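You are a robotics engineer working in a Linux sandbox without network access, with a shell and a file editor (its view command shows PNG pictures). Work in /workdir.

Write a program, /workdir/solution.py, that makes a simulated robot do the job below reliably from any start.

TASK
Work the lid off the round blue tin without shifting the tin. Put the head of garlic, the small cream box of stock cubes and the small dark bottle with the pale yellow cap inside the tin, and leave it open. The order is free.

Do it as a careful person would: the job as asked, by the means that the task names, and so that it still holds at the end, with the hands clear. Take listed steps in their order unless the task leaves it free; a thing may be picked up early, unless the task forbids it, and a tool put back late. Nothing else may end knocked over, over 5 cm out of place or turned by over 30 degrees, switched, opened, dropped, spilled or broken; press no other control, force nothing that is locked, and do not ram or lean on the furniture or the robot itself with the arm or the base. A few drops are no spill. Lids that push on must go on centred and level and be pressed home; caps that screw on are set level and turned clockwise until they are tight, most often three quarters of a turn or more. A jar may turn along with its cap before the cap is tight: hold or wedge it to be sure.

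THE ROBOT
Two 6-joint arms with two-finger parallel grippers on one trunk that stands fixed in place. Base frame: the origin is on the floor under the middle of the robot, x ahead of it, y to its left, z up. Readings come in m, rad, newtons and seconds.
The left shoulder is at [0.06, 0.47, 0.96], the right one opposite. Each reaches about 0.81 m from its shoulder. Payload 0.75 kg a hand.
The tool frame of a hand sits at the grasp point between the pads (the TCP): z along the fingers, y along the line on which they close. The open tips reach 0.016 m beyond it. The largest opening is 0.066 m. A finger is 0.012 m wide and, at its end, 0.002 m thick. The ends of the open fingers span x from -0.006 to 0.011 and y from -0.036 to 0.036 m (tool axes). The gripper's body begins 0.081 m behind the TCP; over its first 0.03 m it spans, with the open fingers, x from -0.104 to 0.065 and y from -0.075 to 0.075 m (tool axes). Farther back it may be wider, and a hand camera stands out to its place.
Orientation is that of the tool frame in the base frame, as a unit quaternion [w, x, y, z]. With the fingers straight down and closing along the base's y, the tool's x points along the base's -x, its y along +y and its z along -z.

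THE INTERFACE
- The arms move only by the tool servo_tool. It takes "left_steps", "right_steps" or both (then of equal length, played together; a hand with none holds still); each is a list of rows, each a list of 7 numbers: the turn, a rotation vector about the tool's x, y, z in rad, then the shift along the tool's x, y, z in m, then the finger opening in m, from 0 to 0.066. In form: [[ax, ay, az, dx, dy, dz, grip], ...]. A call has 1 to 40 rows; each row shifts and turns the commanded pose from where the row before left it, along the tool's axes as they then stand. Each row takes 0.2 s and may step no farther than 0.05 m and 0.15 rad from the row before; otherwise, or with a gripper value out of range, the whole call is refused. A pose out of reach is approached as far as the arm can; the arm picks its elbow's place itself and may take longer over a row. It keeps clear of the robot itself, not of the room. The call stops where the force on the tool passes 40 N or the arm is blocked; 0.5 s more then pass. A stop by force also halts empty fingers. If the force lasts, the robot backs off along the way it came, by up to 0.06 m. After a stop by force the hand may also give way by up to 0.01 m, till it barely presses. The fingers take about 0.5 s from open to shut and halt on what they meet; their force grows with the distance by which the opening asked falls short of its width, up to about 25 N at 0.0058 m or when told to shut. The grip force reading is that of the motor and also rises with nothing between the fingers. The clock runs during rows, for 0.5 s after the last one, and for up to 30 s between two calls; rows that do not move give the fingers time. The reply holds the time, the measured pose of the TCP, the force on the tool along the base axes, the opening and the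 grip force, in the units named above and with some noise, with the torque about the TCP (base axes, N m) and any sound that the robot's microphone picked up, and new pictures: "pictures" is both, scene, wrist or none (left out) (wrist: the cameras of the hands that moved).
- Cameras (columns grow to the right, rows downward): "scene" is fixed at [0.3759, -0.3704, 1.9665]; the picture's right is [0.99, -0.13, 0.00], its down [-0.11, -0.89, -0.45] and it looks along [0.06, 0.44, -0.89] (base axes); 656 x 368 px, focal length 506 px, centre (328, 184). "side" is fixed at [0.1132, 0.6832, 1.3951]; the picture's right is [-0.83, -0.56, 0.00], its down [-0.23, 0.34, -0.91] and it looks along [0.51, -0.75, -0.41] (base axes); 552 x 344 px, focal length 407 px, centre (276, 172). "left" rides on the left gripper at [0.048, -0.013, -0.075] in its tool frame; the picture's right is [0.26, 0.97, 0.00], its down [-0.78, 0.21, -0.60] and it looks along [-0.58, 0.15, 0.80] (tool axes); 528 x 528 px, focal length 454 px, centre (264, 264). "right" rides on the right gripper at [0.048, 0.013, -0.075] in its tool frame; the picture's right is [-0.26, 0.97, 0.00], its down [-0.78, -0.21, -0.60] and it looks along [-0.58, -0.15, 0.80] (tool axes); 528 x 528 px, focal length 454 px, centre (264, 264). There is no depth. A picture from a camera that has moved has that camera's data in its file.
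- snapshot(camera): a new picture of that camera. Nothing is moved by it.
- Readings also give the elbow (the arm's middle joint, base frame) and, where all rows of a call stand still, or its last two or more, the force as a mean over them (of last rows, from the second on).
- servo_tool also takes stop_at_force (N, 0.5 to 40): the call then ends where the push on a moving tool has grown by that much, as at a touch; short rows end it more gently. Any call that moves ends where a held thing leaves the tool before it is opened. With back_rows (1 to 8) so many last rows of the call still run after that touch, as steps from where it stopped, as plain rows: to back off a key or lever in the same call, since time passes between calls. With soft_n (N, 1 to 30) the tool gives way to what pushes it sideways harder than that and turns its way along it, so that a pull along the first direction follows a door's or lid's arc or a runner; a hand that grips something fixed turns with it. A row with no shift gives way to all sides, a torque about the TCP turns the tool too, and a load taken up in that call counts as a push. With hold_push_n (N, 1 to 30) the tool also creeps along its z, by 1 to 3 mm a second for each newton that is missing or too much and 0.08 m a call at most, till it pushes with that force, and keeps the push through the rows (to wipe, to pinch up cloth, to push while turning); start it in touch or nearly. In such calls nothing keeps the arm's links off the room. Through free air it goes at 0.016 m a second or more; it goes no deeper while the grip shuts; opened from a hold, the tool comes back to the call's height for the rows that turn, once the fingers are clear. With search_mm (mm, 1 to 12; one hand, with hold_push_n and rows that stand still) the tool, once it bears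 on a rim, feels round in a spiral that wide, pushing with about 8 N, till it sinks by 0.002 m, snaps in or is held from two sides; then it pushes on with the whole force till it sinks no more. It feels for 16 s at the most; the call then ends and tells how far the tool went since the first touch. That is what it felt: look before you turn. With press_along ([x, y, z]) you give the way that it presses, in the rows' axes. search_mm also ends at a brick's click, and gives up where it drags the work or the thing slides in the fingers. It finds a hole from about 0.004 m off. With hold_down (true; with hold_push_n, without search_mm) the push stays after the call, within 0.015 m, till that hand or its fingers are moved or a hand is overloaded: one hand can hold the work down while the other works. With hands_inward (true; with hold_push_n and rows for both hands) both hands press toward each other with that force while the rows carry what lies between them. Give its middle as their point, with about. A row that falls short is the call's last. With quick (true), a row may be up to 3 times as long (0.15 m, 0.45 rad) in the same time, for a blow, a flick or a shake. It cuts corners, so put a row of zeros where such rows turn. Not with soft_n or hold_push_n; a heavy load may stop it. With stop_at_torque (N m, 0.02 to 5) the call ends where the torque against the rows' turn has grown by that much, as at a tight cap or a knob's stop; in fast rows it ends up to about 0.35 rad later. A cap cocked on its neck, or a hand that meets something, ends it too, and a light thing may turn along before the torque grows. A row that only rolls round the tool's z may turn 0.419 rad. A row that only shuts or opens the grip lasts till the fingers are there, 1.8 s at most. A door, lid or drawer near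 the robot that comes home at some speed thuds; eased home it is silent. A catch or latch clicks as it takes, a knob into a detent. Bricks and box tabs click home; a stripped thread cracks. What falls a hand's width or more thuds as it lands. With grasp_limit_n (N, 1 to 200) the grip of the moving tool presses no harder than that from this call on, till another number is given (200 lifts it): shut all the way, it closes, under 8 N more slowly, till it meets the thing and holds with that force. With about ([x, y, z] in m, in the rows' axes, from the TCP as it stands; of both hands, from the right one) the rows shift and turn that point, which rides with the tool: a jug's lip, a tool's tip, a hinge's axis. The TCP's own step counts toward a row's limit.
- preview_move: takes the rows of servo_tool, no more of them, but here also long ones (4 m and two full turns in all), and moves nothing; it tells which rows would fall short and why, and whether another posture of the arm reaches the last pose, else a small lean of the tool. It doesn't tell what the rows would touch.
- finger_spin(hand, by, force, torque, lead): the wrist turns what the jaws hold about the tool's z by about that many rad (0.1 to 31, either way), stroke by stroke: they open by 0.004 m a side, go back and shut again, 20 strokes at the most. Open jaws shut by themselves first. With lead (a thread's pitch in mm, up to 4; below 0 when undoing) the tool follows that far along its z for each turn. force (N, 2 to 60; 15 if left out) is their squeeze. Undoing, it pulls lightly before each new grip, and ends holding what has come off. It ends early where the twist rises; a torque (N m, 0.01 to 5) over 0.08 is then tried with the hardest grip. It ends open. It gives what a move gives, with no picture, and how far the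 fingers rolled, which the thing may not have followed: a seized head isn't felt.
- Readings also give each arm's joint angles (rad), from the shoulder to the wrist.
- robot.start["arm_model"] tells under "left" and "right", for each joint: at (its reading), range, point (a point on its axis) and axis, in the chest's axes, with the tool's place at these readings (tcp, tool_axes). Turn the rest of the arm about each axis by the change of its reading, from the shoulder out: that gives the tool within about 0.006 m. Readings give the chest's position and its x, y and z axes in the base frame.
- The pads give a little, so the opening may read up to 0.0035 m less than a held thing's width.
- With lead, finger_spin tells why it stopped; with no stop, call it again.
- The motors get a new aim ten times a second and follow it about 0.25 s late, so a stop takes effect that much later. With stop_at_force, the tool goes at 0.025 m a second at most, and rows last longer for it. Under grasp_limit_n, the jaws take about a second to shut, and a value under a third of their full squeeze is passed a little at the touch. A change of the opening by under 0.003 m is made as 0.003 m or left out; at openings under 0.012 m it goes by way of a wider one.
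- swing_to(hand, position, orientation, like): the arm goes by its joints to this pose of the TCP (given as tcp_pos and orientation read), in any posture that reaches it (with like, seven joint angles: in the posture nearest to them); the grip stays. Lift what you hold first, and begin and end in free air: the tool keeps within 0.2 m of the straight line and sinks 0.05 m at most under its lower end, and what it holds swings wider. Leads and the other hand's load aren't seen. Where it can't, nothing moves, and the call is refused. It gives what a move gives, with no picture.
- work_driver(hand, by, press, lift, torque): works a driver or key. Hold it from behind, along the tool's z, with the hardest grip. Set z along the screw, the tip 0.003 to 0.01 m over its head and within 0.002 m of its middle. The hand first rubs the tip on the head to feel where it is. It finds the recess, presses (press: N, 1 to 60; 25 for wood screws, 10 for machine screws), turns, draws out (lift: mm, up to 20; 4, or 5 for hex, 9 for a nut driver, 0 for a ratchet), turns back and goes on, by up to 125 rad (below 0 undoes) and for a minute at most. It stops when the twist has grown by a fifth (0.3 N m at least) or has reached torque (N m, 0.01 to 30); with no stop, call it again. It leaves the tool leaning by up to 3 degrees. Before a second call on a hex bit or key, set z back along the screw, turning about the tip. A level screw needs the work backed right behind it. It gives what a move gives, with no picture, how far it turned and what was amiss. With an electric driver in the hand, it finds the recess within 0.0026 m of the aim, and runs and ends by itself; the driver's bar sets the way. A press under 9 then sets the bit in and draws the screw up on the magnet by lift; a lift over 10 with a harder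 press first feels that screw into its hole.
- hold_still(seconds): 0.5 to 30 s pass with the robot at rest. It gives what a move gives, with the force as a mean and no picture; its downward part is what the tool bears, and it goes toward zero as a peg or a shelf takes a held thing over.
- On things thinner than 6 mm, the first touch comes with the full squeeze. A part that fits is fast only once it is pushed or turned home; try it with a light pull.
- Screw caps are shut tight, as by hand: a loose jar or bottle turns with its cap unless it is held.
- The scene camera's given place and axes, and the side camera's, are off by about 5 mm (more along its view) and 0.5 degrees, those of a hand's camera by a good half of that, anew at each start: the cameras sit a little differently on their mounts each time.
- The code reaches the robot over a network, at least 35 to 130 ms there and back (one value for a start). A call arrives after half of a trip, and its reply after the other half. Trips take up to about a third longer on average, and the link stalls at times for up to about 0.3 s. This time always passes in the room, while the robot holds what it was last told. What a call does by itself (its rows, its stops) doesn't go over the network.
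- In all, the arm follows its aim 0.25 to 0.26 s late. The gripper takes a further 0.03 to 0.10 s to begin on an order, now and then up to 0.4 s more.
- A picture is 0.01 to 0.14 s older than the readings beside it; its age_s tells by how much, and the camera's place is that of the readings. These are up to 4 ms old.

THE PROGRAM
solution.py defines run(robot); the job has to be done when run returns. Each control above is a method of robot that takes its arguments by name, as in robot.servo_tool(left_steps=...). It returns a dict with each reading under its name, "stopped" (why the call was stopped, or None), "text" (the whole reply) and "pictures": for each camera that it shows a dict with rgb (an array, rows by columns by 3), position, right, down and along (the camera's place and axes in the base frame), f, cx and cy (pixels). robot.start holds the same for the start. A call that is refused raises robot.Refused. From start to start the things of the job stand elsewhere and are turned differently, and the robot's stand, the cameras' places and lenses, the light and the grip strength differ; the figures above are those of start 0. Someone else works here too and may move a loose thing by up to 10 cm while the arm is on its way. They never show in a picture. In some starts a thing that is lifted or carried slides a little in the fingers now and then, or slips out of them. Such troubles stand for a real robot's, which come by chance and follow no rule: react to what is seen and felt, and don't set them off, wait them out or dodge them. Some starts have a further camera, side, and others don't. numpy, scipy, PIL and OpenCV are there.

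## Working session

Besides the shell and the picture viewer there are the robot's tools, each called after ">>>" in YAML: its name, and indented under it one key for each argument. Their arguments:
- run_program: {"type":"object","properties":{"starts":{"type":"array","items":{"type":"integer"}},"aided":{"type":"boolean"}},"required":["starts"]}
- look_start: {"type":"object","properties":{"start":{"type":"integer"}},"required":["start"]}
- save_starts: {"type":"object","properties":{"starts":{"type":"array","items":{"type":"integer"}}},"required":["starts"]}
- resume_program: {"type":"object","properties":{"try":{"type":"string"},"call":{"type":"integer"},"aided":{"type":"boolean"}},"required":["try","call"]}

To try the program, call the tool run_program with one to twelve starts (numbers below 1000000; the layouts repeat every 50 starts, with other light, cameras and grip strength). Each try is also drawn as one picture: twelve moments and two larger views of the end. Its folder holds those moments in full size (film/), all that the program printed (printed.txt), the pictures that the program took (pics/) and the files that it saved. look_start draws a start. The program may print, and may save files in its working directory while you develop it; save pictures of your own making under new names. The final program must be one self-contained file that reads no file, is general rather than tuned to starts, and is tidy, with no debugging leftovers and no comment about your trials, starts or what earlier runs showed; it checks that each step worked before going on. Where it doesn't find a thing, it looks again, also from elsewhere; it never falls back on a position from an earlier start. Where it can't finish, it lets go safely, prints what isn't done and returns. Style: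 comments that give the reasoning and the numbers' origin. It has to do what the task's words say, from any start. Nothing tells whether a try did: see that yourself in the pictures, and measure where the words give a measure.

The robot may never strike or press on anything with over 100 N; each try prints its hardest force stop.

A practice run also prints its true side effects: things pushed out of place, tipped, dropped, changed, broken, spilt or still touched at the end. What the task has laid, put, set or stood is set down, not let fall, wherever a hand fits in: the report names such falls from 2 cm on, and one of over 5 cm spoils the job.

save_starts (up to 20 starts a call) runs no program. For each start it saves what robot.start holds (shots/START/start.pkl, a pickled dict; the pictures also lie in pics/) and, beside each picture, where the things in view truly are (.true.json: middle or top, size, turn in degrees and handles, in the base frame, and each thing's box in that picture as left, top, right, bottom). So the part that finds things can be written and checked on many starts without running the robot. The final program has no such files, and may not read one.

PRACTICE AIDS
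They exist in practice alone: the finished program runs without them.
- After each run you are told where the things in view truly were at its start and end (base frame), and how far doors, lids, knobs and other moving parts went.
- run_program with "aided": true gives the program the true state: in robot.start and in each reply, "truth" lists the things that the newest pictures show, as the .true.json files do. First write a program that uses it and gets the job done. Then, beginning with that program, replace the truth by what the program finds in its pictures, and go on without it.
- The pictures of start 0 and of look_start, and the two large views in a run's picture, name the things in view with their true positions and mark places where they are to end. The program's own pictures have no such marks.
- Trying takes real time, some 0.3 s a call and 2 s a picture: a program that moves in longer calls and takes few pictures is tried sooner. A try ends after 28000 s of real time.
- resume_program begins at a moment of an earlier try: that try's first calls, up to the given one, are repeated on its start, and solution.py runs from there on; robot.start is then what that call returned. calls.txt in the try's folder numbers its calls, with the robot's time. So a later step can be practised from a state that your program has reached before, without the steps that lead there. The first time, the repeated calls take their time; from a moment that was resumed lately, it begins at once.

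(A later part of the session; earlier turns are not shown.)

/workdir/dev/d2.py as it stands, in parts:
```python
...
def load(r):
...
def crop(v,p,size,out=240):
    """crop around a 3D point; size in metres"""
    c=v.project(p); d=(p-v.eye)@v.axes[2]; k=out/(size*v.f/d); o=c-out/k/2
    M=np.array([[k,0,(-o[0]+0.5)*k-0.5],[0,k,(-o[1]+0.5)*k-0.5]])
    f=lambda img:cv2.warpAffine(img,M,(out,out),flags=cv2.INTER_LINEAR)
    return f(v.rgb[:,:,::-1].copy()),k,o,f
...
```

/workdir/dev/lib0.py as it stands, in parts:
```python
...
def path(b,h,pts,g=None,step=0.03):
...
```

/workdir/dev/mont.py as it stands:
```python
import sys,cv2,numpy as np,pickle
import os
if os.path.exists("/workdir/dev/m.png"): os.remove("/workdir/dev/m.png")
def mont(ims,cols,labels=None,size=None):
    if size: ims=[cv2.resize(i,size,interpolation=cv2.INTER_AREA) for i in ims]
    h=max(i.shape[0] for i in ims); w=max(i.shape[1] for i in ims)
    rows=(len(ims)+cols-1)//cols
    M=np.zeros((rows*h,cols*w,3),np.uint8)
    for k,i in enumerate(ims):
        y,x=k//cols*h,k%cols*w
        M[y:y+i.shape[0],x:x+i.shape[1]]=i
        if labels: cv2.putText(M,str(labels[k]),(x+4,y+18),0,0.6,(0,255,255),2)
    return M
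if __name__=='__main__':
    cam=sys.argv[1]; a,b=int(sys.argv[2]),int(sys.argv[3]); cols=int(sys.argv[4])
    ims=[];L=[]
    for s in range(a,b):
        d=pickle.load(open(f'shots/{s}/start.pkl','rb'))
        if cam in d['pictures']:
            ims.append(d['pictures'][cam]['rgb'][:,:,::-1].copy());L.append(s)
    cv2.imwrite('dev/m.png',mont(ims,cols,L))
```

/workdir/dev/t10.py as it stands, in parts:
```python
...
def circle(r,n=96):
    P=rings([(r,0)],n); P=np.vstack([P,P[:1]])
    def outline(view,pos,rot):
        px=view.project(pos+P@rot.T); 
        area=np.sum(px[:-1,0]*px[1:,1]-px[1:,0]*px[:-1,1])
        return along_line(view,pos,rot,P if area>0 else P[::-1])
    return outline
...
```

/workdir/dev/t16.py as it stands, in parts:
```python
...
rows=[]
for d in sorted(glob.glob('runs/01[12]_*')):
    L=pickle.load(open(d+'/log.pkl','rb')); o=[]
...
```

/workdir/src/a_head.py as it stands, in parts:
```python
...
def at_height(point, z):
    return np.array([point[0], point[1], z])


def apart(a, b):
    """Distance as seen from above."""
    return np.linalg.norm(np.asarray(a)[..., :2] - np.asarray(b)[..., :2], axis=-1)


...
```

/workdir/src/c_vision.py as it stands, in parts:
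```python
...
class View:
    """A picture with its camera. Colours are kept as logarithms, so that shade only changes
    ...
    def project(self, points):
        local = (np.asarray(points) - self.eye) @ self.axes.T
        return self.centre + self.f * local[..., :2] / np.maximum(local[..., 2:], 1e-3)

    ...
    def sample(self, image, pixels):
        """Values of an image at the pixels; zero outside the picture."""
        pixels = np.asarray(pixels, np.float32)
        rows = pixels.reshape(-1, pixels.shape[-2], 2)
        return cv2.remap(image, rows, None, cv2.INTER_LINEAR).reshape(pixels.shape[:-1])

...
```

```bash
cd /workdir && grep -B16 "PUT head" runs/012_start12/dbg.txt | cut -c1-170; grep -h PUT runs/012*/dbg.txt | cut -c1-170; grep -n -B8 -A3 STOP runs/012_start11/dbg.txt | cut -c1-150 | head -50
```

```text
[112]   go r [ 404.8 -274.3  939.9] tilt 29 err [ 2.3 -1.3  1.9] [-0.1  0.  -0. ] trim [ 1.5 -2.2 -1.2] w 0.0659
[112]   go r [ 404.8 -274.3  939.9] tilt 28 err [-1.9 -0.  -2.7] [-0.2  0.1  0.3] trim [ 3.8 -3.6  0.8] w 0.0659
[114]   go r [ 404.8 -274.3  939.9] tilt 29 err [ 0.7 -0.   0.6] [-0.2 -0.  -0.3] trim [ 1.9 -3.6 -1.9] w 0.0659
[118]   go r [ 405.2 -273.9 1060.8] tilt 29 err [-1.1  3.   1.1] [ 0.4  0.1 -0.1] trim [ 1.9 -3.6 -1.9] w 0.0448
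[121]   go r [ 468.6  -57.1 1053.1] tilt 16 err [-0.6  2.2 -1.4] [-0.  -0.1  0.1] trim [ 1.9 -3.6 -1.9] w 0.0437
[122]   go r [ 468.6  -57.1 1053.1] tilt 16 err [ 0.2 -0.2  3.3] [ 0.3  0.  -0.2] trim [ 1.3 -1.4 -3.3] w 0.0437
[123]   go r [ 468.6  -57.1 1053.1] tilt 16 err [ 0.7  1.3 -7.6] [-0.2  0.2  0.3] trim [ 1.5 -1.7 -0. ] w 0.0437
[124]   go r [ 468.6  -57.1 1032.1] tilt 12 err [ 2.1 -0.3 -4.6] [-0.1 -0.1 -0.3] trim [ 1.5 -1.7 -0. ] w 0.0437
[125]   go r [ 468.6  -57.1 1007.1] tilt 11 err [ 2.6  0.4 -3.7] [-0.1 -0.1 -0. ] trim [ 1.5 -1.7 -0. ] w 0.0437
[126]   go r [468.6 -57.1 987.1] tilt 7 err [ 1.7  0.6 -4.3] [-0.1  0.1  0.1] trim [ 1.5 -1.7 -0. ] w 0.0437
[128]   go r [468.6 -57.1 967.1] tilt 5 err [ 1.2  0.2 -9.2] [-0.4  0.5  0.1] trim [ 1.5 -1.7 -0. ] w 0.0437
[129]   go r [468.6 -57.1 967.1] tilt 5 err [ 0.9 -1.2 -0.8] [-0.2 -0.   0.1] trim [ 2.7 -1.5 -9.2] w 0.0437
[130]   go r [468.6 -57.1 967.1] tilt 6 err [-1.6  1.2  2.4] [-0.1 -0.2  0.2] trim [  3.7  -2.7 -10.1] w 0.0437
[131]   go r [468.6 -57.1 961.1] tilt 6 err [-0.6  2.2  6.5] [ 0.1 -0.4  0.2] trim [  3.7  -2.7 -10.1] w 0.0437
[135]   go r [ 468.6  -57.1 1053.1] tilt 16 err [-0.   2.8  3.1] [-0.  -0.3 -0.1] trim [  3.7  -2.7 -10.1] w 0.0566
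[137]   go r [ 397.6  -89.9 1136.8] tilt 12 err [-2.3  4.   2.1] [-0.4 -0.4 -0. ] trim [  3.7  -2.7 -10.1] w 0.0655
[137] PUT head o w 0.0448 0.0437 gaps [15.5  7.2  0. ] slid [ 0.1 -1.  -2.7] down 20.5 fell 25.0 tilt 26 off [ 1.   3.1 -2.1]
[113] PUT box of w 0.0293 0.0293 gaps [35.8 18.6  0. ] slid [ 4.5  0.6 10.5] down 10.2 fell 0.0 tilt 0 off [ 1.9  3.1 -0. ]
[149] PUT head o w 0.0451 0.0451 gaps [16.2  4.7 10. ] slid [ 0.5  2.1 -1.3] down -0.6 fell 11.0 tilt 0 off [  0.5   1.6 -10.9]
[190] PUT bottle w 0.0203 0.0203 gaps [71.6 19.1  0. ] slid [ 4.7 -0.9  0.7] down 3.1 fell 0.0 tilt 0 off [1. 2. 0.]
[126] PUT box of w 0.0355 0.0312 gaps [-9.1 11.3  5. ] slid [-0.6 -3.1  7.1] down 9.0 fell 11.0 tilt 0 off [ 5.6 -2.9 -9.7]
[169] PUT head o w 0.046 0.046 gaps [16.2 18.2  0. ] slid [ 0.2  0.2 -2.3] down -4.4 fell 0.0 tilt 26 off [ 1.   2.1 -1.9]
[98] PUT box of w 0.0289 0.0292 gaps [35.  13.4  0. ] slid [-2.9 -0.  -0.3] down -2.0 fell 0.0 tilt 0 off [-0.1 -3.9 -0. ]
[137] PUT head o w 0.0448 0.0437 gaps [15.5  7.2  0. ] slid [ 0.1 -1.  -2.7] down 20.5 fell 25.0 tilt 26 off [ 1.   3.1 -2.1]
[179] PUT bottle w 0.0207 0.0207 gaps [75.8 22.1  0. ] slid [-1.1  1.  -0.6] down -1.5 fell 0.0 tilt 0 off [ 0. -1. -0.]
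[137] PUT box of w 0.0293 0.0293 gaps [35.8 15.3  0. ] slid [4.3 0.3 1.1] down 1.4 fell 0.0 tilt 0 off [ 1.6  2.1 -0. ]
[180] PUT head o w 0.0453 0.0442 gaps [16.2 17.9  0. ] slid [ 1.3 -0.2 -0.9] down -3.6 fell 1.0 tilt 26 off [-1.   0.1 -2. ]
[222] PUT bottle w 0.0207 0.0207 gaps [74.5 22.5  0. ] slid [ 2.2 -0.5 -2.2] down 0.1 fell 0.0 tilt 0 off [-2. -1. -0.]
[99] PUT box of w 0.029 0.029 gaps [35.8 22.7  0. ] slid [-0.3  0.7  5. ] down 5.2 fell 0.0 tilt 0 off [ 0.9 -2.9 -0. ]
[142] PUT head o w 0.0449 0.0446 gaps [16.2 11.9  0. ] slid [ 0.7 -0.2  0.7] down -1.5 fell 1.0 tilt 26 off [-6.5  0.6 -2.1]
[179] PUT bottle w 0.0221 0.0209 gaps [35.4 20.2  0. ] slid [12.4 -1.2 14.4] down 19.1 fell 0.0 tilt 0 off [-0. -5. -0.]
[129] PUT box of w 0.0292 0.0292 gaps [34.6  5.9  0. ] slid [-1.2 -1.  -1.8] down -2.6 fell 2.0 tilt 0 off [ 1.2  0.7 -2.4]
[170] PUT head o w 0.0432 0.0432 gaps [16.7 14.   0. ] slid [ 1.9 -0.9 -3. ] down -5.4 fell 3.0 tilt 26 off [-3.5  3.6 -6.1]
[92] PUT box of w 0.0293 0.0291 gaps [34.7  6.7  5. ] slid [-2.   0.1 -1.7] down -5.0 fell 3.0 tilt 0 off [ 0.9  1.1 -5. ]
[133] PUT head o w 0.0449 0.0441 gaps [16.7 13.4  0. ] slid [ 0.7  1.1 -1.5] down -3.0 fell 1.0 tilt 0 off [-5.  -5.9 -1.7]
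[176] PUT bottle w 0.0228 0.0226 gaps [80.5 14.9  0. ] slid [-1.3  2.3 -0. ] down -0.2 fell 0.0 tilt 0 off [2. 1. 0.]
[105] PUT box of w 0.0292 0.0292 gaps [35. 14.  0.] slid [ 0.2 -0.3  1.7] down -0.0 fell 0.0 tilt 0 off [ 0.9 -2.9 -2.4]
[147] PUT head o w 0.0443 0.0443 gaps [16.7 13.4  0. ] slid [ 0.5 -0.  -0.2] down -1.8 fell 1.0 tilt 26 off [ 2.5  1.6 -1.9]
[211] PUT bottle w 0.0206 0.0206 gaps [59.9 18.2  0. ] slid [ 0.3 -0.2 -1.2] down 3.1 fell 0.0 tilt 0 off [ 1. -3. -0.]
[123] PUT box of w 0.0289 0.0289 gaps [21.2 15.3  0. ] slid [ 0.3 -1.1  2.7] down 1.9 fell 0.0 tilt 0 off [ 0.6 -0.9 -0. ]
[165] PUT head o w 0.0456 0.0456 gaps [16.2  5.5 10. ] slid [-2.5  0.3 -2. ] down 5.0 fell 18.0 tilt 0 off [  2.5   2.6 -10.5]
[207] PUT bottle w 0.0243 0.0243 gaps [85.4 19.1  0. ] slid [ 0.1 -1.2  0.3] down 1.0 fell 0.0 tilt 0 off [ 2. -1. -0.]
[100] PUT box of w 0.0291 0.0291 gaps [35.  10.2  0. ] slid [-2.3 -0.8 -0.7] down 0.1 fell 0.0 tilt 0 off [ 0.9 -1.9 -0. ]
[140] PUT head o w 0.0463 0.0463 gaps [16.7 16.7  0. ] slid [ 0.6 -1.  -1.5] down -2.2 fell 0.0 tilt 26 off [-0.5 -1.4 -1.9]
[182] PUT bottle w 0.0209 0.0209 gaps [92.1 20.6  0. ] slid [ 0.4 -0.2  0.6] down 1.3 fell 0.0 tilt 0 off [ 2.  2. -0.]
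21-[51]   go l [478.7 480.  956.1] tilt 27 err [ 1.4 -0.3  2.7] [ 0.3 -0.3 -0.2] trim [-1.6  2.8  0.8] w 0.0199
22-[52]   go l [478.7 480.  951.1] tilt 27 err [ 2.6 -0.6  2.2] [ 0.5 -0.3 -0.4] trim [-1.6  2.8  0.8] w 0.0199
23-[53]   go l [478.7 480.  946.1] tilt 27 err [ 4.2 -0.5  7.2] [ 0.4 -1.  -0.2] trim [-1.6  2.8  0.8] w 0.0199
24-[56]   go l [ 478.7  480.  1007.1] tilt 26 err [ 0.7 -0.6 -0. ] [-0.  -0.1  0.3] trim [-1.6  2.8  0.8] w 0.0495
25-[61]   go l [ 378.1  144.3 1104.6] tilt 1 err [ 2.1 -3.3 -4.6] [ 0.8 -0.2  0.1] trim [-1.6  2.8  0.8] w 0.0655
26-[68]   go l [ 428.5  140.2 1029. ] tilt 19 err [ 3.2 -1.1 -6.4] [ 0.8 -0.1  0. ] trim [-1.6  2.8  0.8] w 0.0655
27-[70]   go l [ 428.5  140.2 1029. ] tilt 20 err [ 0.3  0.2 -0.4] [-0.1  0.1  0.1] trim [ 1.7  1.6 -5.4] w 0.0655
28-[72]   go l [416.  114.7 958.6] tilt 20 err [0.9 0.8 1.5] [ 0.1 -0.1  0.1] trim [ 1.7  1.6 -5.4] w 0.0577
29:[77] STOP servo_tool stopped in row 8 (left hand): the held thing left the tool; the commanded pose is now the measured one
30-[77]   go l [ 416.7  114.7 1078.7] tilt 20 err [  1.5  -0.1 -16.7] [ 0.3 -0.4  0.2] trim [0. 0. 0.] w 0.0148
31-[81]   go l [ 270.  520. 1170.] tilt 16 err [  99.2 -330.8  -71.4] [-13.1  22.4 134.3] trim [0. 0. 0.] w 0.0659
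32:[86] STOP servo_tool stopped in row 21 (left hand): the force on the tool passed its limit at 40 N (the readings are from after the stop); the comm
33-[86]   go l [ 334.5  126.6 1104.6] tilt 25 err [ 186.7  313.1 -151. ] [-12.2 -21.5 -12.6] trim [0. 0. 0.] w 0.0655
34-[92]   go l [ 368.1  115.4 1027.5] tilt 23 err [-9.  -1.2 -3.9] [ 0.7 -1.2 -1.2] trim [0. 0. 0.] w 0.0659
35-[93]   go l [ 368.1  115.4 1027.5] tilt 23 err [ 0.7  0.7 -0.7] [0.  0.1 0.4] trim [-8.9 -0.8 -4.2] w 0.0659
36-[95]   go l [369.5  83.9 958.4] tilt 23 err [ 1.8  2.7 -1.1] [0.3 0.1 0.3] trim [-8.9 -0.8 -4.2] w 0.0569
37-[96]   go l [369.5  83.9 958.4] tilt 23 err [-0.2 -0.2 -0.7] [0.  0.1 0.3] trim [-7.2  1.8 -5.2] w 0.0569
38-[101]   go l [ 368.7   82.6 1077.7] tilt 23 err [-1.9 -3.  -3.6] [0.5 0.1 0. ] trim [-7.2  1.8 -5.2] w 0.0316
39-[106]   go l [ 421.3    1.5 1077.1] tilt 32 err [-3.6 -5.1 -3.2] [ 0.3 -0.  -0.2] trim [-7.2  1.8 -5.2] w 0.0316
40-[107]   go l [ 421.3    1.5 1077.1] tilt 31 err [ 0.3 -2.1 -4.7] [ 0.3  0.6 -0.1] trim [-10.8  -3.2  -8.4] w 0.0316
41:[108] STOP servo_tool stopped in row 2 (left hand): the force on the tool passed its limit at 40 N (the readings are from after the stop); the comm
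42-[108]   go l [ 421.3    1.5 1077.1] tilt 32 err [0.9 1.6 2.9] [ 0.3 -0.2  0.2] trim [0. 0. 0.] w 0.0316
43-[110]   go l [ 421.3    1.5 1056.1] tilt 29 err [-0.2 -0.2 -1.3] [-0.1  0.1 -0. ] trim [0. 0. 0.] w 0.0316
44-[111]   go l [ 421.3    1.5 1031.1] tilt 27 err [ 1.  -0.1  0.7] [-0.2 -0.1 -0.2] trim [0. 0. 0.] w 0.0316
45-[112]   go l [ 421.3    1.5 1011.1] tilt 25 err [ 0.6 -0.5  0.5] [-0.6 -0.  -0. ] trim [0. 0. 0.] w 0.0316
46-[113]   go l [421.3   1.5 991.1] tilt 24 err [ 2.   0.3 -4.9] [ 0.3  0.1 -0.1] trim [0. 0. 0.] w 0.0316
47-[115]   go l [421.3   1.5 991.1] tilt 24 err [-0.3 -1.2  7.6] [-0.7 -0.2  0.3] trim [ 2.   0.4 -4.9] w 0.0316
48:[116] STOP servo_tool stopped in row 2 (left hand): the force on the tool passed its limit at 40 N (the readings are from after the stop); the comm
49-[116]   go l [421.3   1.5 991.1] tilt 24 err [-0.6  0.1 -5.5] [ 0.5  0.2 -0.2] trim [0. 0. 0.] w 0.0316
50:[117] STOP servo_tool stopped in row 2 (left hand): the force on the tool passed its limit at 40 N (the readings are from after the stop); the comm
51-[117]   go l [421.3   1.5 985.1] tilt 24 err [-0.2 -1.2 -2. ] [-0.   0.1 -0.2] trim [0. 0. 0.] w 0.0316
52-[119]   go l [421.3   1.5 980.1] tilt 24 err [ 0.4 -1.2 -3.2] [ 0.2 -0.  -0.1] trim [0. 0. 0.] w 0.0312
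53:[120] STOP servo_tool stopped in row 2 (left hand): the force on the tool passed its limit at 40 N (the readings are from after the stop); the comm
54-[120]   go l [421.3   1.5 975.1] tilt 24 err [ 0.1 -0.7  5. ] [-0.  -0.1 -0.1] trim [0. 0. 0.] w 0.0312
55-[124]   go l [ 421.3    1.5 1077.1] tilt 32 err [ 0.3  0.4 -0.4] [-0.1 -0.3 -0.4] trim [0. 0. 0.] w 0.0421
56-[126]   go l [ 355.3   59.  1136.8] tilt 12 err [ 0.7  0.7 -0.1] [-0.3 -0.1 -0.2] trim [0. 0. 0.] w 0.0659
--
66-[150]   go r [ 419.2  -56.  1052.6] tilt 7 err [-0.6  0.1  2.1] [-0.1 -0.3  0.2] trim [  2.4   2.9 -12.7] w 0.046
67-[151]   go r [ 419.2  -56.  1031.6] tilt 4 err [-1.  -1.1  6.6] [ 0.4 -0.4 -0.2] trim [  2.4   2.9 -12.7] w 0.046
68-[152]   go r [ 419.2  -56.  1006.6] tilt 1 err [-0.3 -1.9  5.9] [ 0.1 -0.2 -0.3] trim [  2.4   2.9 -12.7] w 0.046
69-[154]   go r [419.2 -56.  986.6] tilt 3 err [-0.2 -1.9 -3.9] [-0.4  0.2 -0.2] trim [  2.4   2.9 -12.7] w 0.046
70-[155]   go r [419.2 -56.  966.6] tilt 4 err [-1.  -2.2  4.7] [ 0.2 -0.2 -0.2] trim [  2.4   2.9 -12.7] w 0.046
71-[156]   go r [419.2 -56.  966.6] tilt 4 err [ 0.8 -1.   1.1] [ 0.1 -0.1  0.1] trim [ 1.4  0.7 -8. ] w 0.046
72-[157]   go r [419.2 -56.  960.6] tilt 5 err [ 0.6 -0.3  1.2] [ 0.2 -0.2  0.2] trim [ 1.4  0.7 -8. ] w 0.046
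73-[159]   go r [419.2 -56.  955.6] tilt 6 err [ 0.3 -0.7 -6.1] [-0.5  0.4  0.2] trim [ 1.4  0.7 -8. ] w 0.046
74:[160] STOP servo_tool stopped in row 2 (right hand): the force on the tool passed its limit at 40 N (the readings are from after the stop); the com
75-[160]   go r [419.2 -56.  950.6] tilt 6 err [-0.5 -1.  -3.2] [-0.3  0.4  0.2] trim [0. 0. 0.] w 0.046
76:[161] STOP servo_tool stopped in row 2 (right hand): the force on the tool passed its limit at 40 N (the readings are from after the stop); the com
77-[161]   go r [419.2 -56.  945.6] tilt 6 err [ 0.8 -0.1 -3.1] [-0.2  0.1 -0.1] trim [0. 0. 0.] w 0.046
78:[162] STOP servo_tool stopped in row 2 (right hand): the force on the tool passed its limit at 40 N (the readings are from after the stop); the com
```

```bash
cd /workdir && grep -c "heard: pop" runs/01[12]*/dbg.txt | tr '\n' ' '; grep -h HEARD runs/01[12]*/dbg.txt | cut -d' ' -f3- | sort | uniq -c; cat shots/0/pics/*scene*.true.json | head -c 900; echo; ls shots/0 shots/0/pics; python - <<'E'
import pickle
L=pickle.load(open('/workdir/runs/012_start1/log.pkl','rb'))
for k,o in L[-1]['T'].items(): print(o)
E
```

```text
runs/011_start0/dbg.txt:1 runs/011_start10/dbg.txt:1 runs/011_start4/dbg.txt:1 runs/012_start1/dbg.txt:1 runs/012_start11/dbg.txt:1 runs/012_start12/dbg.txt:1 runs/012_start14/dbg.txt:1 runs/012_start17/dbg.txt:1 runs/012_start2/dbg.txt:1 runs/012_start3/dbg.txt:1 runs/012_start6/dbg.txt:1 runs/012_start7/dbg.txt:1 runs/012_start9/dbg.txt:1      13 ['heard: pop']
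      3 ['heard: thud']
{"time_s": 0.0, "things": [{"name": "biscuit tin", "centre": [0.49, 0.03, 0.952], "size": [0.196, 0.196, 0.085], "yaw": -90.0, "tilt": 0, "foot_top_z": [0.91, 0.995], "box": [311, 235, 397, 275]}, {"name": "bottle of vanilla essence", "centre": [0.748, 0.17, 0.965], "size": [0.038, 0.038, 0.11], "yaw": 18.0, "tilt": 0, "foot_top_z": [0.91, 1.02], "box": [446, 136, 469, 171]}, {"name": "head of garlic", "centre": [0.371, -0.126, 0.933], "size": [0.048, 0.046, 0.046], "yaw": 113.0, "tilt": 0, "foot_top_z": [0.91, 0.956], "box": [299, 295, 321, 321]}, {"name": "box of stock cubes", "centre": [0.407, 0.257, 0.935], "size": [0.07, 0.03, 0.05], "yaw": -114.0, "tilt": 0, "foot_top_z": [0.91, 0.96], "box": [295, 125, 316, 163]}, {"name": "lid", "centre": [0.49, 0.03, 0.998], "size": [0.202, 0.202, 0.034], "yaw": -90.0, "tilt": 0, "foot_top_z": [0.981, 1.015], "handles": [[0.49, 0.03, 1.01]], "bo
shots/0:
pics
start.pkl

shots/0/pics:
000_left.json
000_left.png
000_left.true.json
000_right.json
000_right.png
000_right.true.json
000_scene.json
000_scene.png
000_scene.true.json
000_side.json
000_side.png
000_side.true.json
{'name': 'biscuit tin', 'centre': [0.438, 0.079, 0.952], 'size': [0.196, 0.196, 0.085], 'yaw': -90.0, 'tilt': 0, 'foot_top_z': [0.91, 0.995]}
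{'name': 'bottle of vanilla essence', 'centre': [0.496, 0.082, 0.969], 'size': [0.038, 0.038, 0.11], 'yaw': 173.0, 'tilt': 0, 'foot_top_z': [0.914, 1.024]}
{'name': 'head of garlic', 'centre': [0.424, 0.053, 0.937], 'size': [0.048, 0.046, 0.046], 'yaw': 127.0, 'tilt': 0, 'foot_top_z': [0.914, 0.96]}
{'name': 'box of stock cubes', 'centre': [0.428, 0.113, 0.939], 'size': [0.07, 0.03, 0.05], 'yaw': -56.0, 'tilt': 0, 'foot_top_z': [0.914, 0.964]}
{'name': 'lid', 'centre': [0.488, 0.564, 0.93], 'size': [0.202, 0.202, 0.034], 'yaw': -31.0, 'tilt': 0, 'foot_top_z': [0.913, 0.947], 'handles': [[0.488, 0.564, 0.942]]}
{'name': 'rice cooker lever', 'centre': [0.483, -0.312, 0.974], 'moves': 'slides', 'axis': [0.0, 0.0, -1.0], 'now': -0.0, 'shut_open': [0.0, 0.016]}
{'name': 'rice cooker lid', 'centre': [0.64, -0.29, 1.135], 'size': [0.25, 0.25, 0.058], 'yaw': -90.0, 'tilt': 0, 'foot_top_z': [1.106, 1.164], 'handles': [[0.64, -0.29, 1.158]]}
```

>>> save_starts:
  starts: [50,51,52,53,54,55,56,57,58,59,60,61,62,63,64,65,66,67,68,69]

```text
shots/50: start.pkl, pics/000_scene.true.json, pics/000_right.true.json, pics/000_left.true.json, pics/000_side.true.json
shots/51: start.pkl, pics/000_scene.true.json, pics/000_right.true.json, pics/000_left.true.json, pics/000_side.true.json
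shots/52: start.pkl, pics/000_scene.true.json, pics/000_right.true.json, pics/000_left.true.json, pics/000_side.true.json
shots/53: start.pkl, pics/000_scene.true.json, pics/000_right.true.json, pics/000_left.true.json, pics/000_side.true.json
shots/54: start.pkl, pics/000_scene.true.json, pics/000_right.true.json, pics/000_left.true.json, pics/000_side.true.json
shots/55: start.pkl, pics/000_scene.true.json, pics/000_right.true.json, pics/000_left.true.json, pics/000_side.true.json
shots/56: start.pkl, pics/000_scene.true.json, pics/000_right.true.json, pics/000_left.true.json, pics/000_side.true.json
shots/57: start.pkl, pics/000_scene.true.json, pics/000_right.true.json, pics/000_left.true.json, pics/000_side.true.json
shots/58: start.pkl, pics/000_scene.true.json, pics/000_right.true.json, pics/000_left.true.json, pics/000_side.true.json
shots/59: start.pkl, pics/000_scene.true.json, pics/000_right.true.json, pics/000_left.true.json, pics/000_side.true.json
shots/60: start.pkl, pics/000_scene.true.json, pics/000_right.true.json, pics/000_left.true.json, pics/000_side.true.json
shots/61: start.pkl, pics/000_scene.true.json, pics/000_right.true.json, pics/000_left.true.json, pics/000_side.true.json
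shots/62: start.pkl, pics/000_scene.true.json, pics/000_right.true.json, pics/000_left.true.json, pics/000_side.true.json
shots/63: start.pkl, pics/000_scene.true.json, pics/000_right.true.json, pics/000_left.true.json, pics/000_side.true.json
shots/64: start.pkl, pics/000_scene.true.json, pics/000_right.true.json, pics/000_left.true.json, pics/000_side.true.json
shots/65: start.pkl, pics/000_scene.true.json, pics/000_right.true.json, pics/000_left.true.json, pics/000_side.true.json
shots/66: start.pkl, pics/000_scene.true.json, pics/000_right.true.json, pics/000_left.true.json, pics/000_side.true.json
shots/67: start.pkl, pics/000_scene.true.json, pics/000_right.true.json, pics/000_left.true.json, pics/000_side.true.json
shots/68: start.pkl, pics/000_scene.true.json, pics/000_right.true.json, pics/000_left.true.json, pics/000_side.true.json
shots/69: start.pkl, pics/000_scene.true.json, pics/000_right.true.json, pics/000_left.true.json, pics/000_side.true.json
```

>>> save_starts:
  starts: [100,101,102,103,104,105,106,107,108,109,110,111,112,113,114,115,116,117,118,119]

```text
shots/100: start.pkl, pics/000_scene.true.json, pics/000_right.true.json, pics/000_left.true.json, pics/000_side.true.json
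shots/101: start.pkl, pics/000_scene.true.json, pics/000_right.true.json, pics/000_left.true.json, pics/000_side.true.json
shots/102: start.pkl, pics/000_scene.true.json, pics/000_right.true.json, pics/000_left.true.json, pics/000_side.true.json
shots/103: start.pkl, pics/000_scene.true.json, pics/000_right.true.json, pics/000_left.true.json, pics/000_side.true.json
shots/104: start.pkl, pics/000_scene.true.json, pics/000_right.true.json, pics/000_left.true.json, pics/000_side.true.json
shots/105: start.pkl, pics/000_scene.true.json, pics/000_right.true.json, pics/000_left.true.json, pics/000_side.true.json
shots/106: start.pkl, pics/000_scene.true.json, pics/000_right.true.json, pics/000_left.true.json, pics/000_side.true.json
shots/107: start.pkl, pics/000_scene.true.json, pics/000_right.true.json, pics/000_left.true.json, pics/000_side.true.json
shots/108: start.pkl, pics/000_scene.true.json, pics/000_right.true.json, pics/000_left.true.json, pics/000_side.true.json
shots/109: start.pkl, pics/000_scene.true.json, pics/000_right.true.json, pics/000_left.true.json, pics/000_side.true.json
shots/110: start.pkl, pics/000_scene.true.json, pics/000_right.true.json, pics/000_left.true.json, pics/000_side.true.json
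shots/111: start.pkl, pics/000_scene.true.json, pics/000_right.true.json, pics/000_left.true.json, pics/000_side.true.json
shots/112: start.pkl, pics/000_scene.true.json, pics/000_right.true.json, pics/000_left.true.json, pics/000_side.true.json
shots/113: start.pkl, pics/000_scene.true.json, pics/000_right.true.json, pics/000_left.true.json, pics/000_side.true.json
shots/114: start.pkl, pics/000_scene.true.json, pics/000_right.true.json, pics/000_left.true.json, pics/000_side.true.json
shots/115: start.pkl, pics/000_scene.true.json, pics/000_right.true.json, pics/000_left.true.json, pics/000_side.true.json
shots/116: start.pkl, pics/000_scene.true.json, pics/000_right.true.json, pics/000_left.true.json, pics/000_side.true.json
shots/117: start.pkl, pics/000_scene.true.json, pics/000_right.true.json, pics/000_left.true.json, pics/000_side.true.json
shots/118: start.pkl, pics/000_scene.true.json, pics/000_right.true.json, pics/000_left.true.json, pics/000_side.true.json
shots/119: start.pkl, pics/000_scene.true.json, pics/000_right.true.json, pics/000_left.true.json, pics/000_side.true.json
```

```bash
cd /workdir && ls shots | wc -l && python - <<'E'
import sys,pickle,cv2,json,numpy as np
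sys.path.insert(0,'dev')
from mont import mont
ims=[];lab=[]
for s in list(range(50,70))+list(range(100,110)):
    d=pickle.load(open(f'shots/{s}/start.pkl','rb'))
    ims.append(cv2.resize(d['pictures']['scene']['rgb'][:,:,::-1],None,fx=.55,fy=.55,interpolation=cv2.INTER_AREA)); lab.append(s)
cv2.imwrite('dev/m.png',mont(ims,5,lab))
for s in (0,50,100,1,51,101):
    T={o['name']:o for o in json.load(open(f'shots/{s}/pics/000_scene.true.json'))['things']}
    print(s,[(k[:6],o['centre'][:2]) for k,o in T.items() if k[:3] in('bis','bot','hea','box')])
E
```

```text
60
0 [('biscui', [0.49, 0.03]), ('bottle', [0.748, 0.17]), ('head o', [0.371, -0.126]), ('box of', [0.407, 0.257])]
50 [('biscui', [0.49, 0.03]), ('bottle', [0.748, 0.17]), ('head o', [0.371, -0.126]), ('box of', [0.407, 0.257])]
100 [('biscui', [0.49, 0.03]), ('bottle', [0.748, 0.17]), ('head o', [0.371, -0.126]), ('box of', [0.407, 0.257])]
1 [('biscui', [0.44, 0.08]), ('bottle', [0.662, 0.217]), ('head o', [0.357, -0.103]), ('box of', [0.425, 0.311])]
51 [('biscui', [0.44, 0.08]), ('bottle', [0.662, 0.217]), ('head o', [0.357, -0.103]), ('box of', [0.425, 0.311])]
101 [('biscui', [0.44, 0.08]), ('bottle', [0.662, 0.217]), ('head o', [0.357, -0.103]), ('box of', [0.425, 0.311])]
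```

View /workdir/dev/m.png

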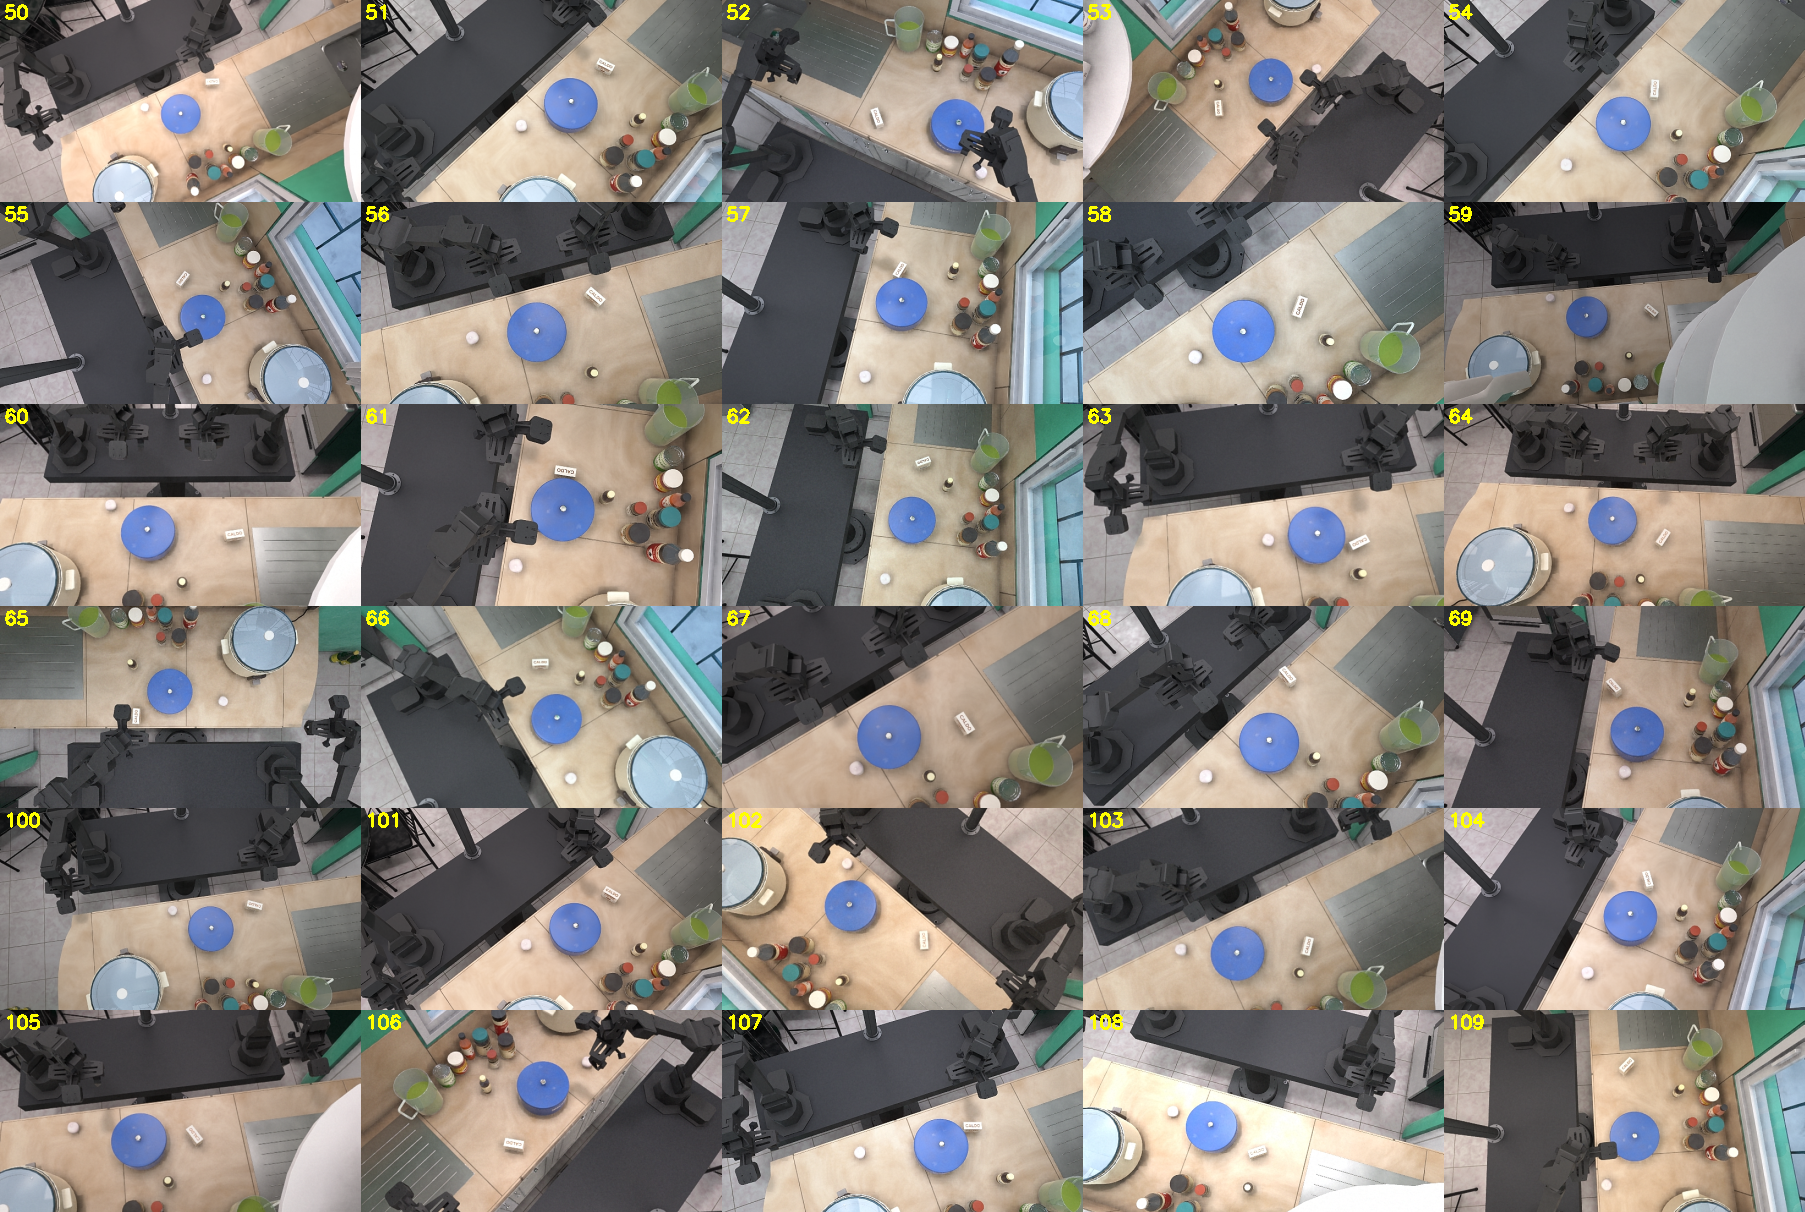

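```bash
cd /workdir && cat > dev/ds.py <<'E'
from d2 import *
import json
N={'garlic':'head of garlic','box':'box of stock cubes','bottle':'bottle of vanilla essence'}
def shots():
    for s in sorted(map(int,os.listdir('shots'))):
        d=pickle.load(open(f'shots/{s}/start.pkl','rb'))
        T={o['name']:o for o in json.load(open(f'shots/{s}/pics/000_scene.true.json'))['things']}
        yield dict(run=f's{s}',i=0,cam='scene',v=View(d['pictures']['scene']),T=T,tag='shot')
def runs(pat=('006_*','007_*','01[12]_*')):
    for p in pat:
        for d in sorted(glob.glob('runs/'+p)):
            r=d[5:]
            if not os.path.exists(d+'/log.pkl') or r=='007_start7': continue
            for i,e in enumerate(load(r)):
                e['i']=i; e['run']=r.replace('_start','.'); yield e
def visible(e,k,margin=0.03):
    o=e['T'].get(N[k])
    if o is None: return None
    v=e['v']; p=np.array(o['centre'],float)
    if (p-v.eye)@v.axes[2]<0.05: return None
    P=p+margin*np.array([[1,0,0],[-1,0,0],[0,1,0],[0,-1,0],[0,0,.8]])
    if v.sample(v.free,v.project(P)).min()<0.9: return None
    return o
E
cat > dev/t17.py <<'E'
from ds import *
E=list(shots())
for k in N:
    ims=[];lab=[]
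    for e in E:
        o=e['T'].get(N[k])
        if o is None: continue
        ims.append(crop(e['v'],np.array(o['centre']),0.13,110)[0]); lab.append(e['run'][1:])
    if k=='garlic': out=[]
    out.append(mont(ims,15,lab))
cv2.imwrite('dev/m.png',np.vstack(out))
E
python dev/t17.py
```

```text
(no output)
```

View /workdir/dev/m.png

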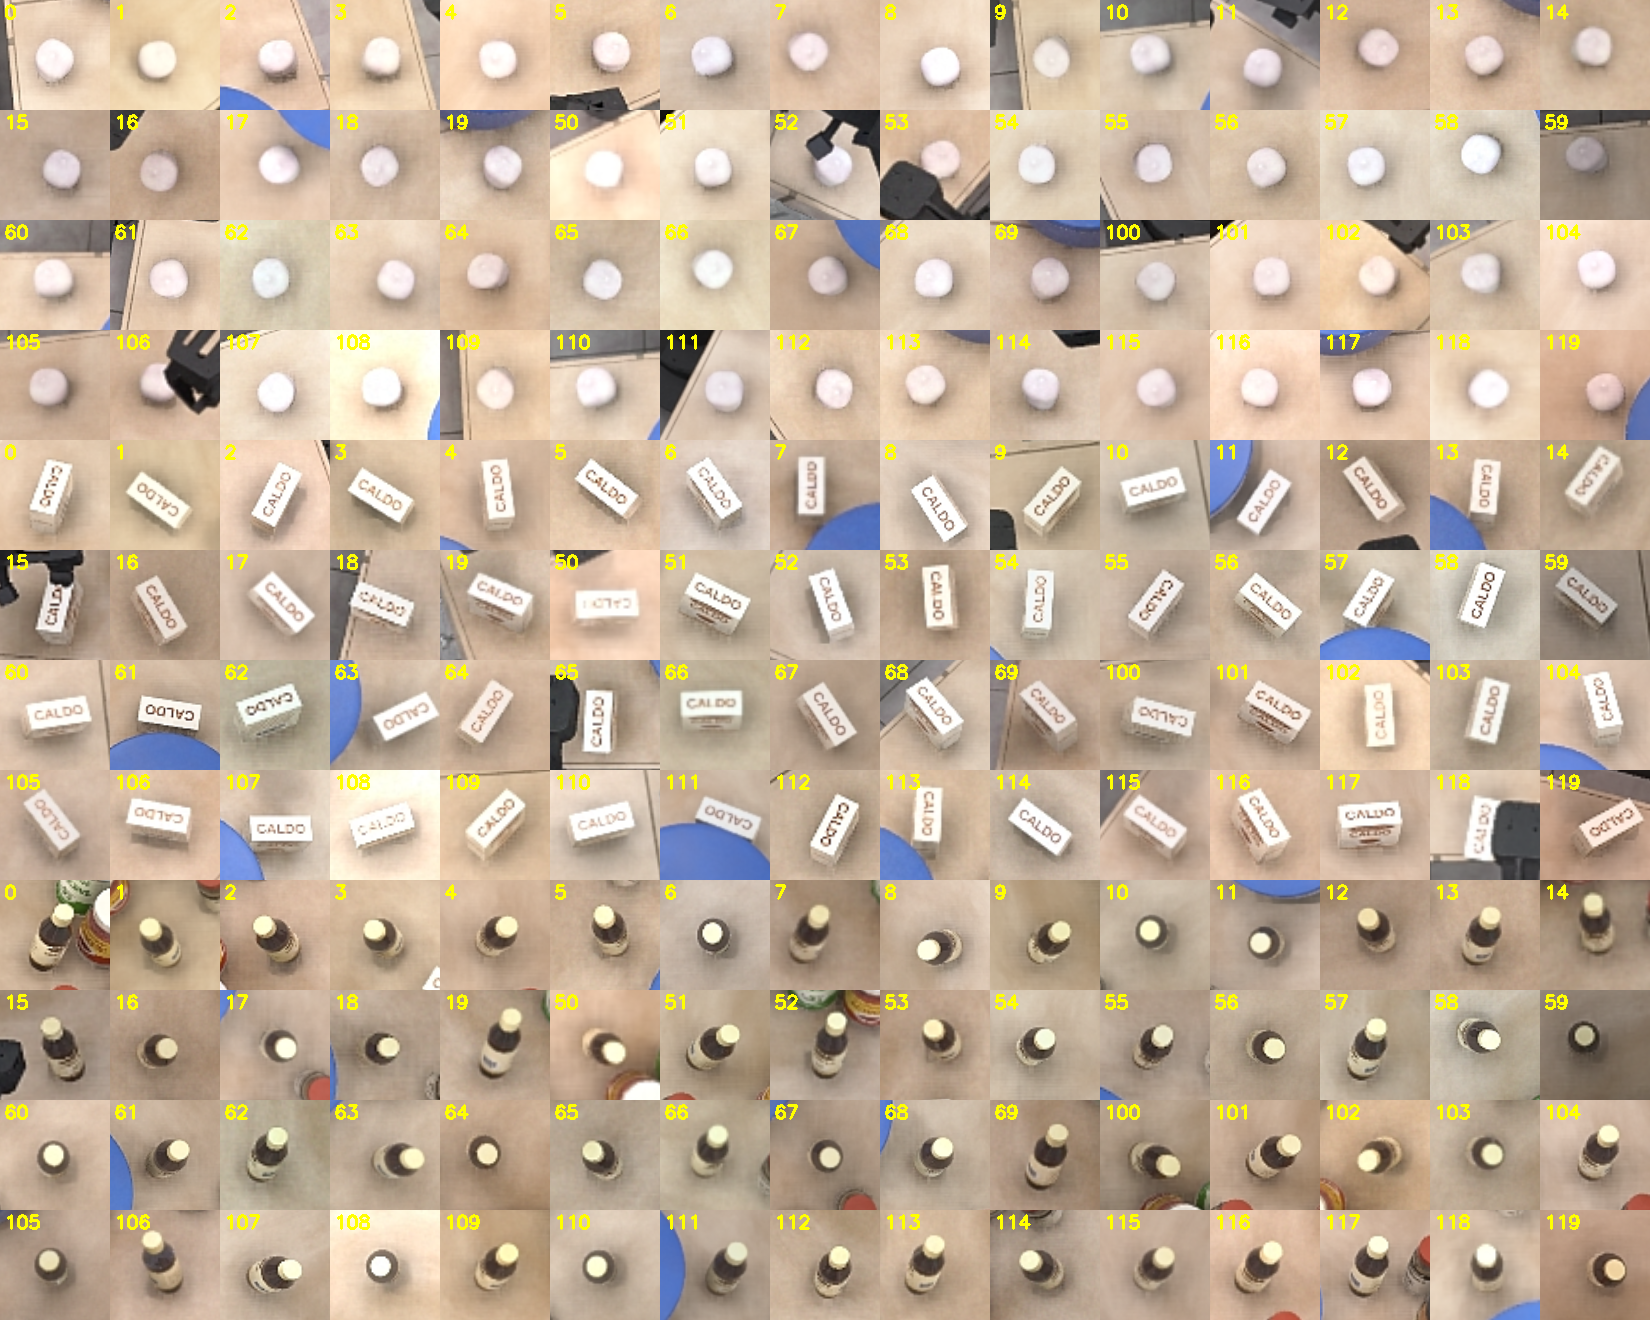

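```bash
cd /workdir && cat > dev/t18.py <<'E'
from ds import *
E=list(runs(('012_start2','012_start11','012_start6')))
ims=[];lab=[]
for e in E:
    o=e['T'].get(N['bottle'])
    if o and o['tilt']>20: ims.append(crop(e['v'],np.array(o['centre']),0.2,330)[0]); lab.append(f"{e['run']}:{e['i']}")
for e in runs(('012_start3','012_start17','012_start12')):
    o=e['T'].get(N['bottle'])
    if o and e['cam']=='left' and 'bring' in e['tag'] and e['width']>.06 and apart(e['v'].hand[0],o['centre'])<0.13 and o['centre'][2]<0.967:
        im,k,oo,f=crop(e['v'],np.array(o['centre'])+[0,0,.01],0.14,330); v=e['v']
        for z in np.arange(0.91,1.021,0.01):
            c=at_height(o['centre'],z); t=(v.eye-c)*[1,1,0]; t/=np.linalg.norm(t); r=0.019 if z<0.985 else 0.0105
            u=(v.project(c+r*t)-oo+.5)*k-.5; cv2.circle(im,(int(u[0]),int(u[1])),2,(0,0,255) if abs(z-0.96)<1e-4 else (0,255,0),-1)
        ims.append(im); lab.append(f"{e['run']}:{e['i']}")
cv2.imwrite('dev/m.png',mont(ims[:10],5,lab))
E
python dev/t18.py
```

```text
(no output)
```

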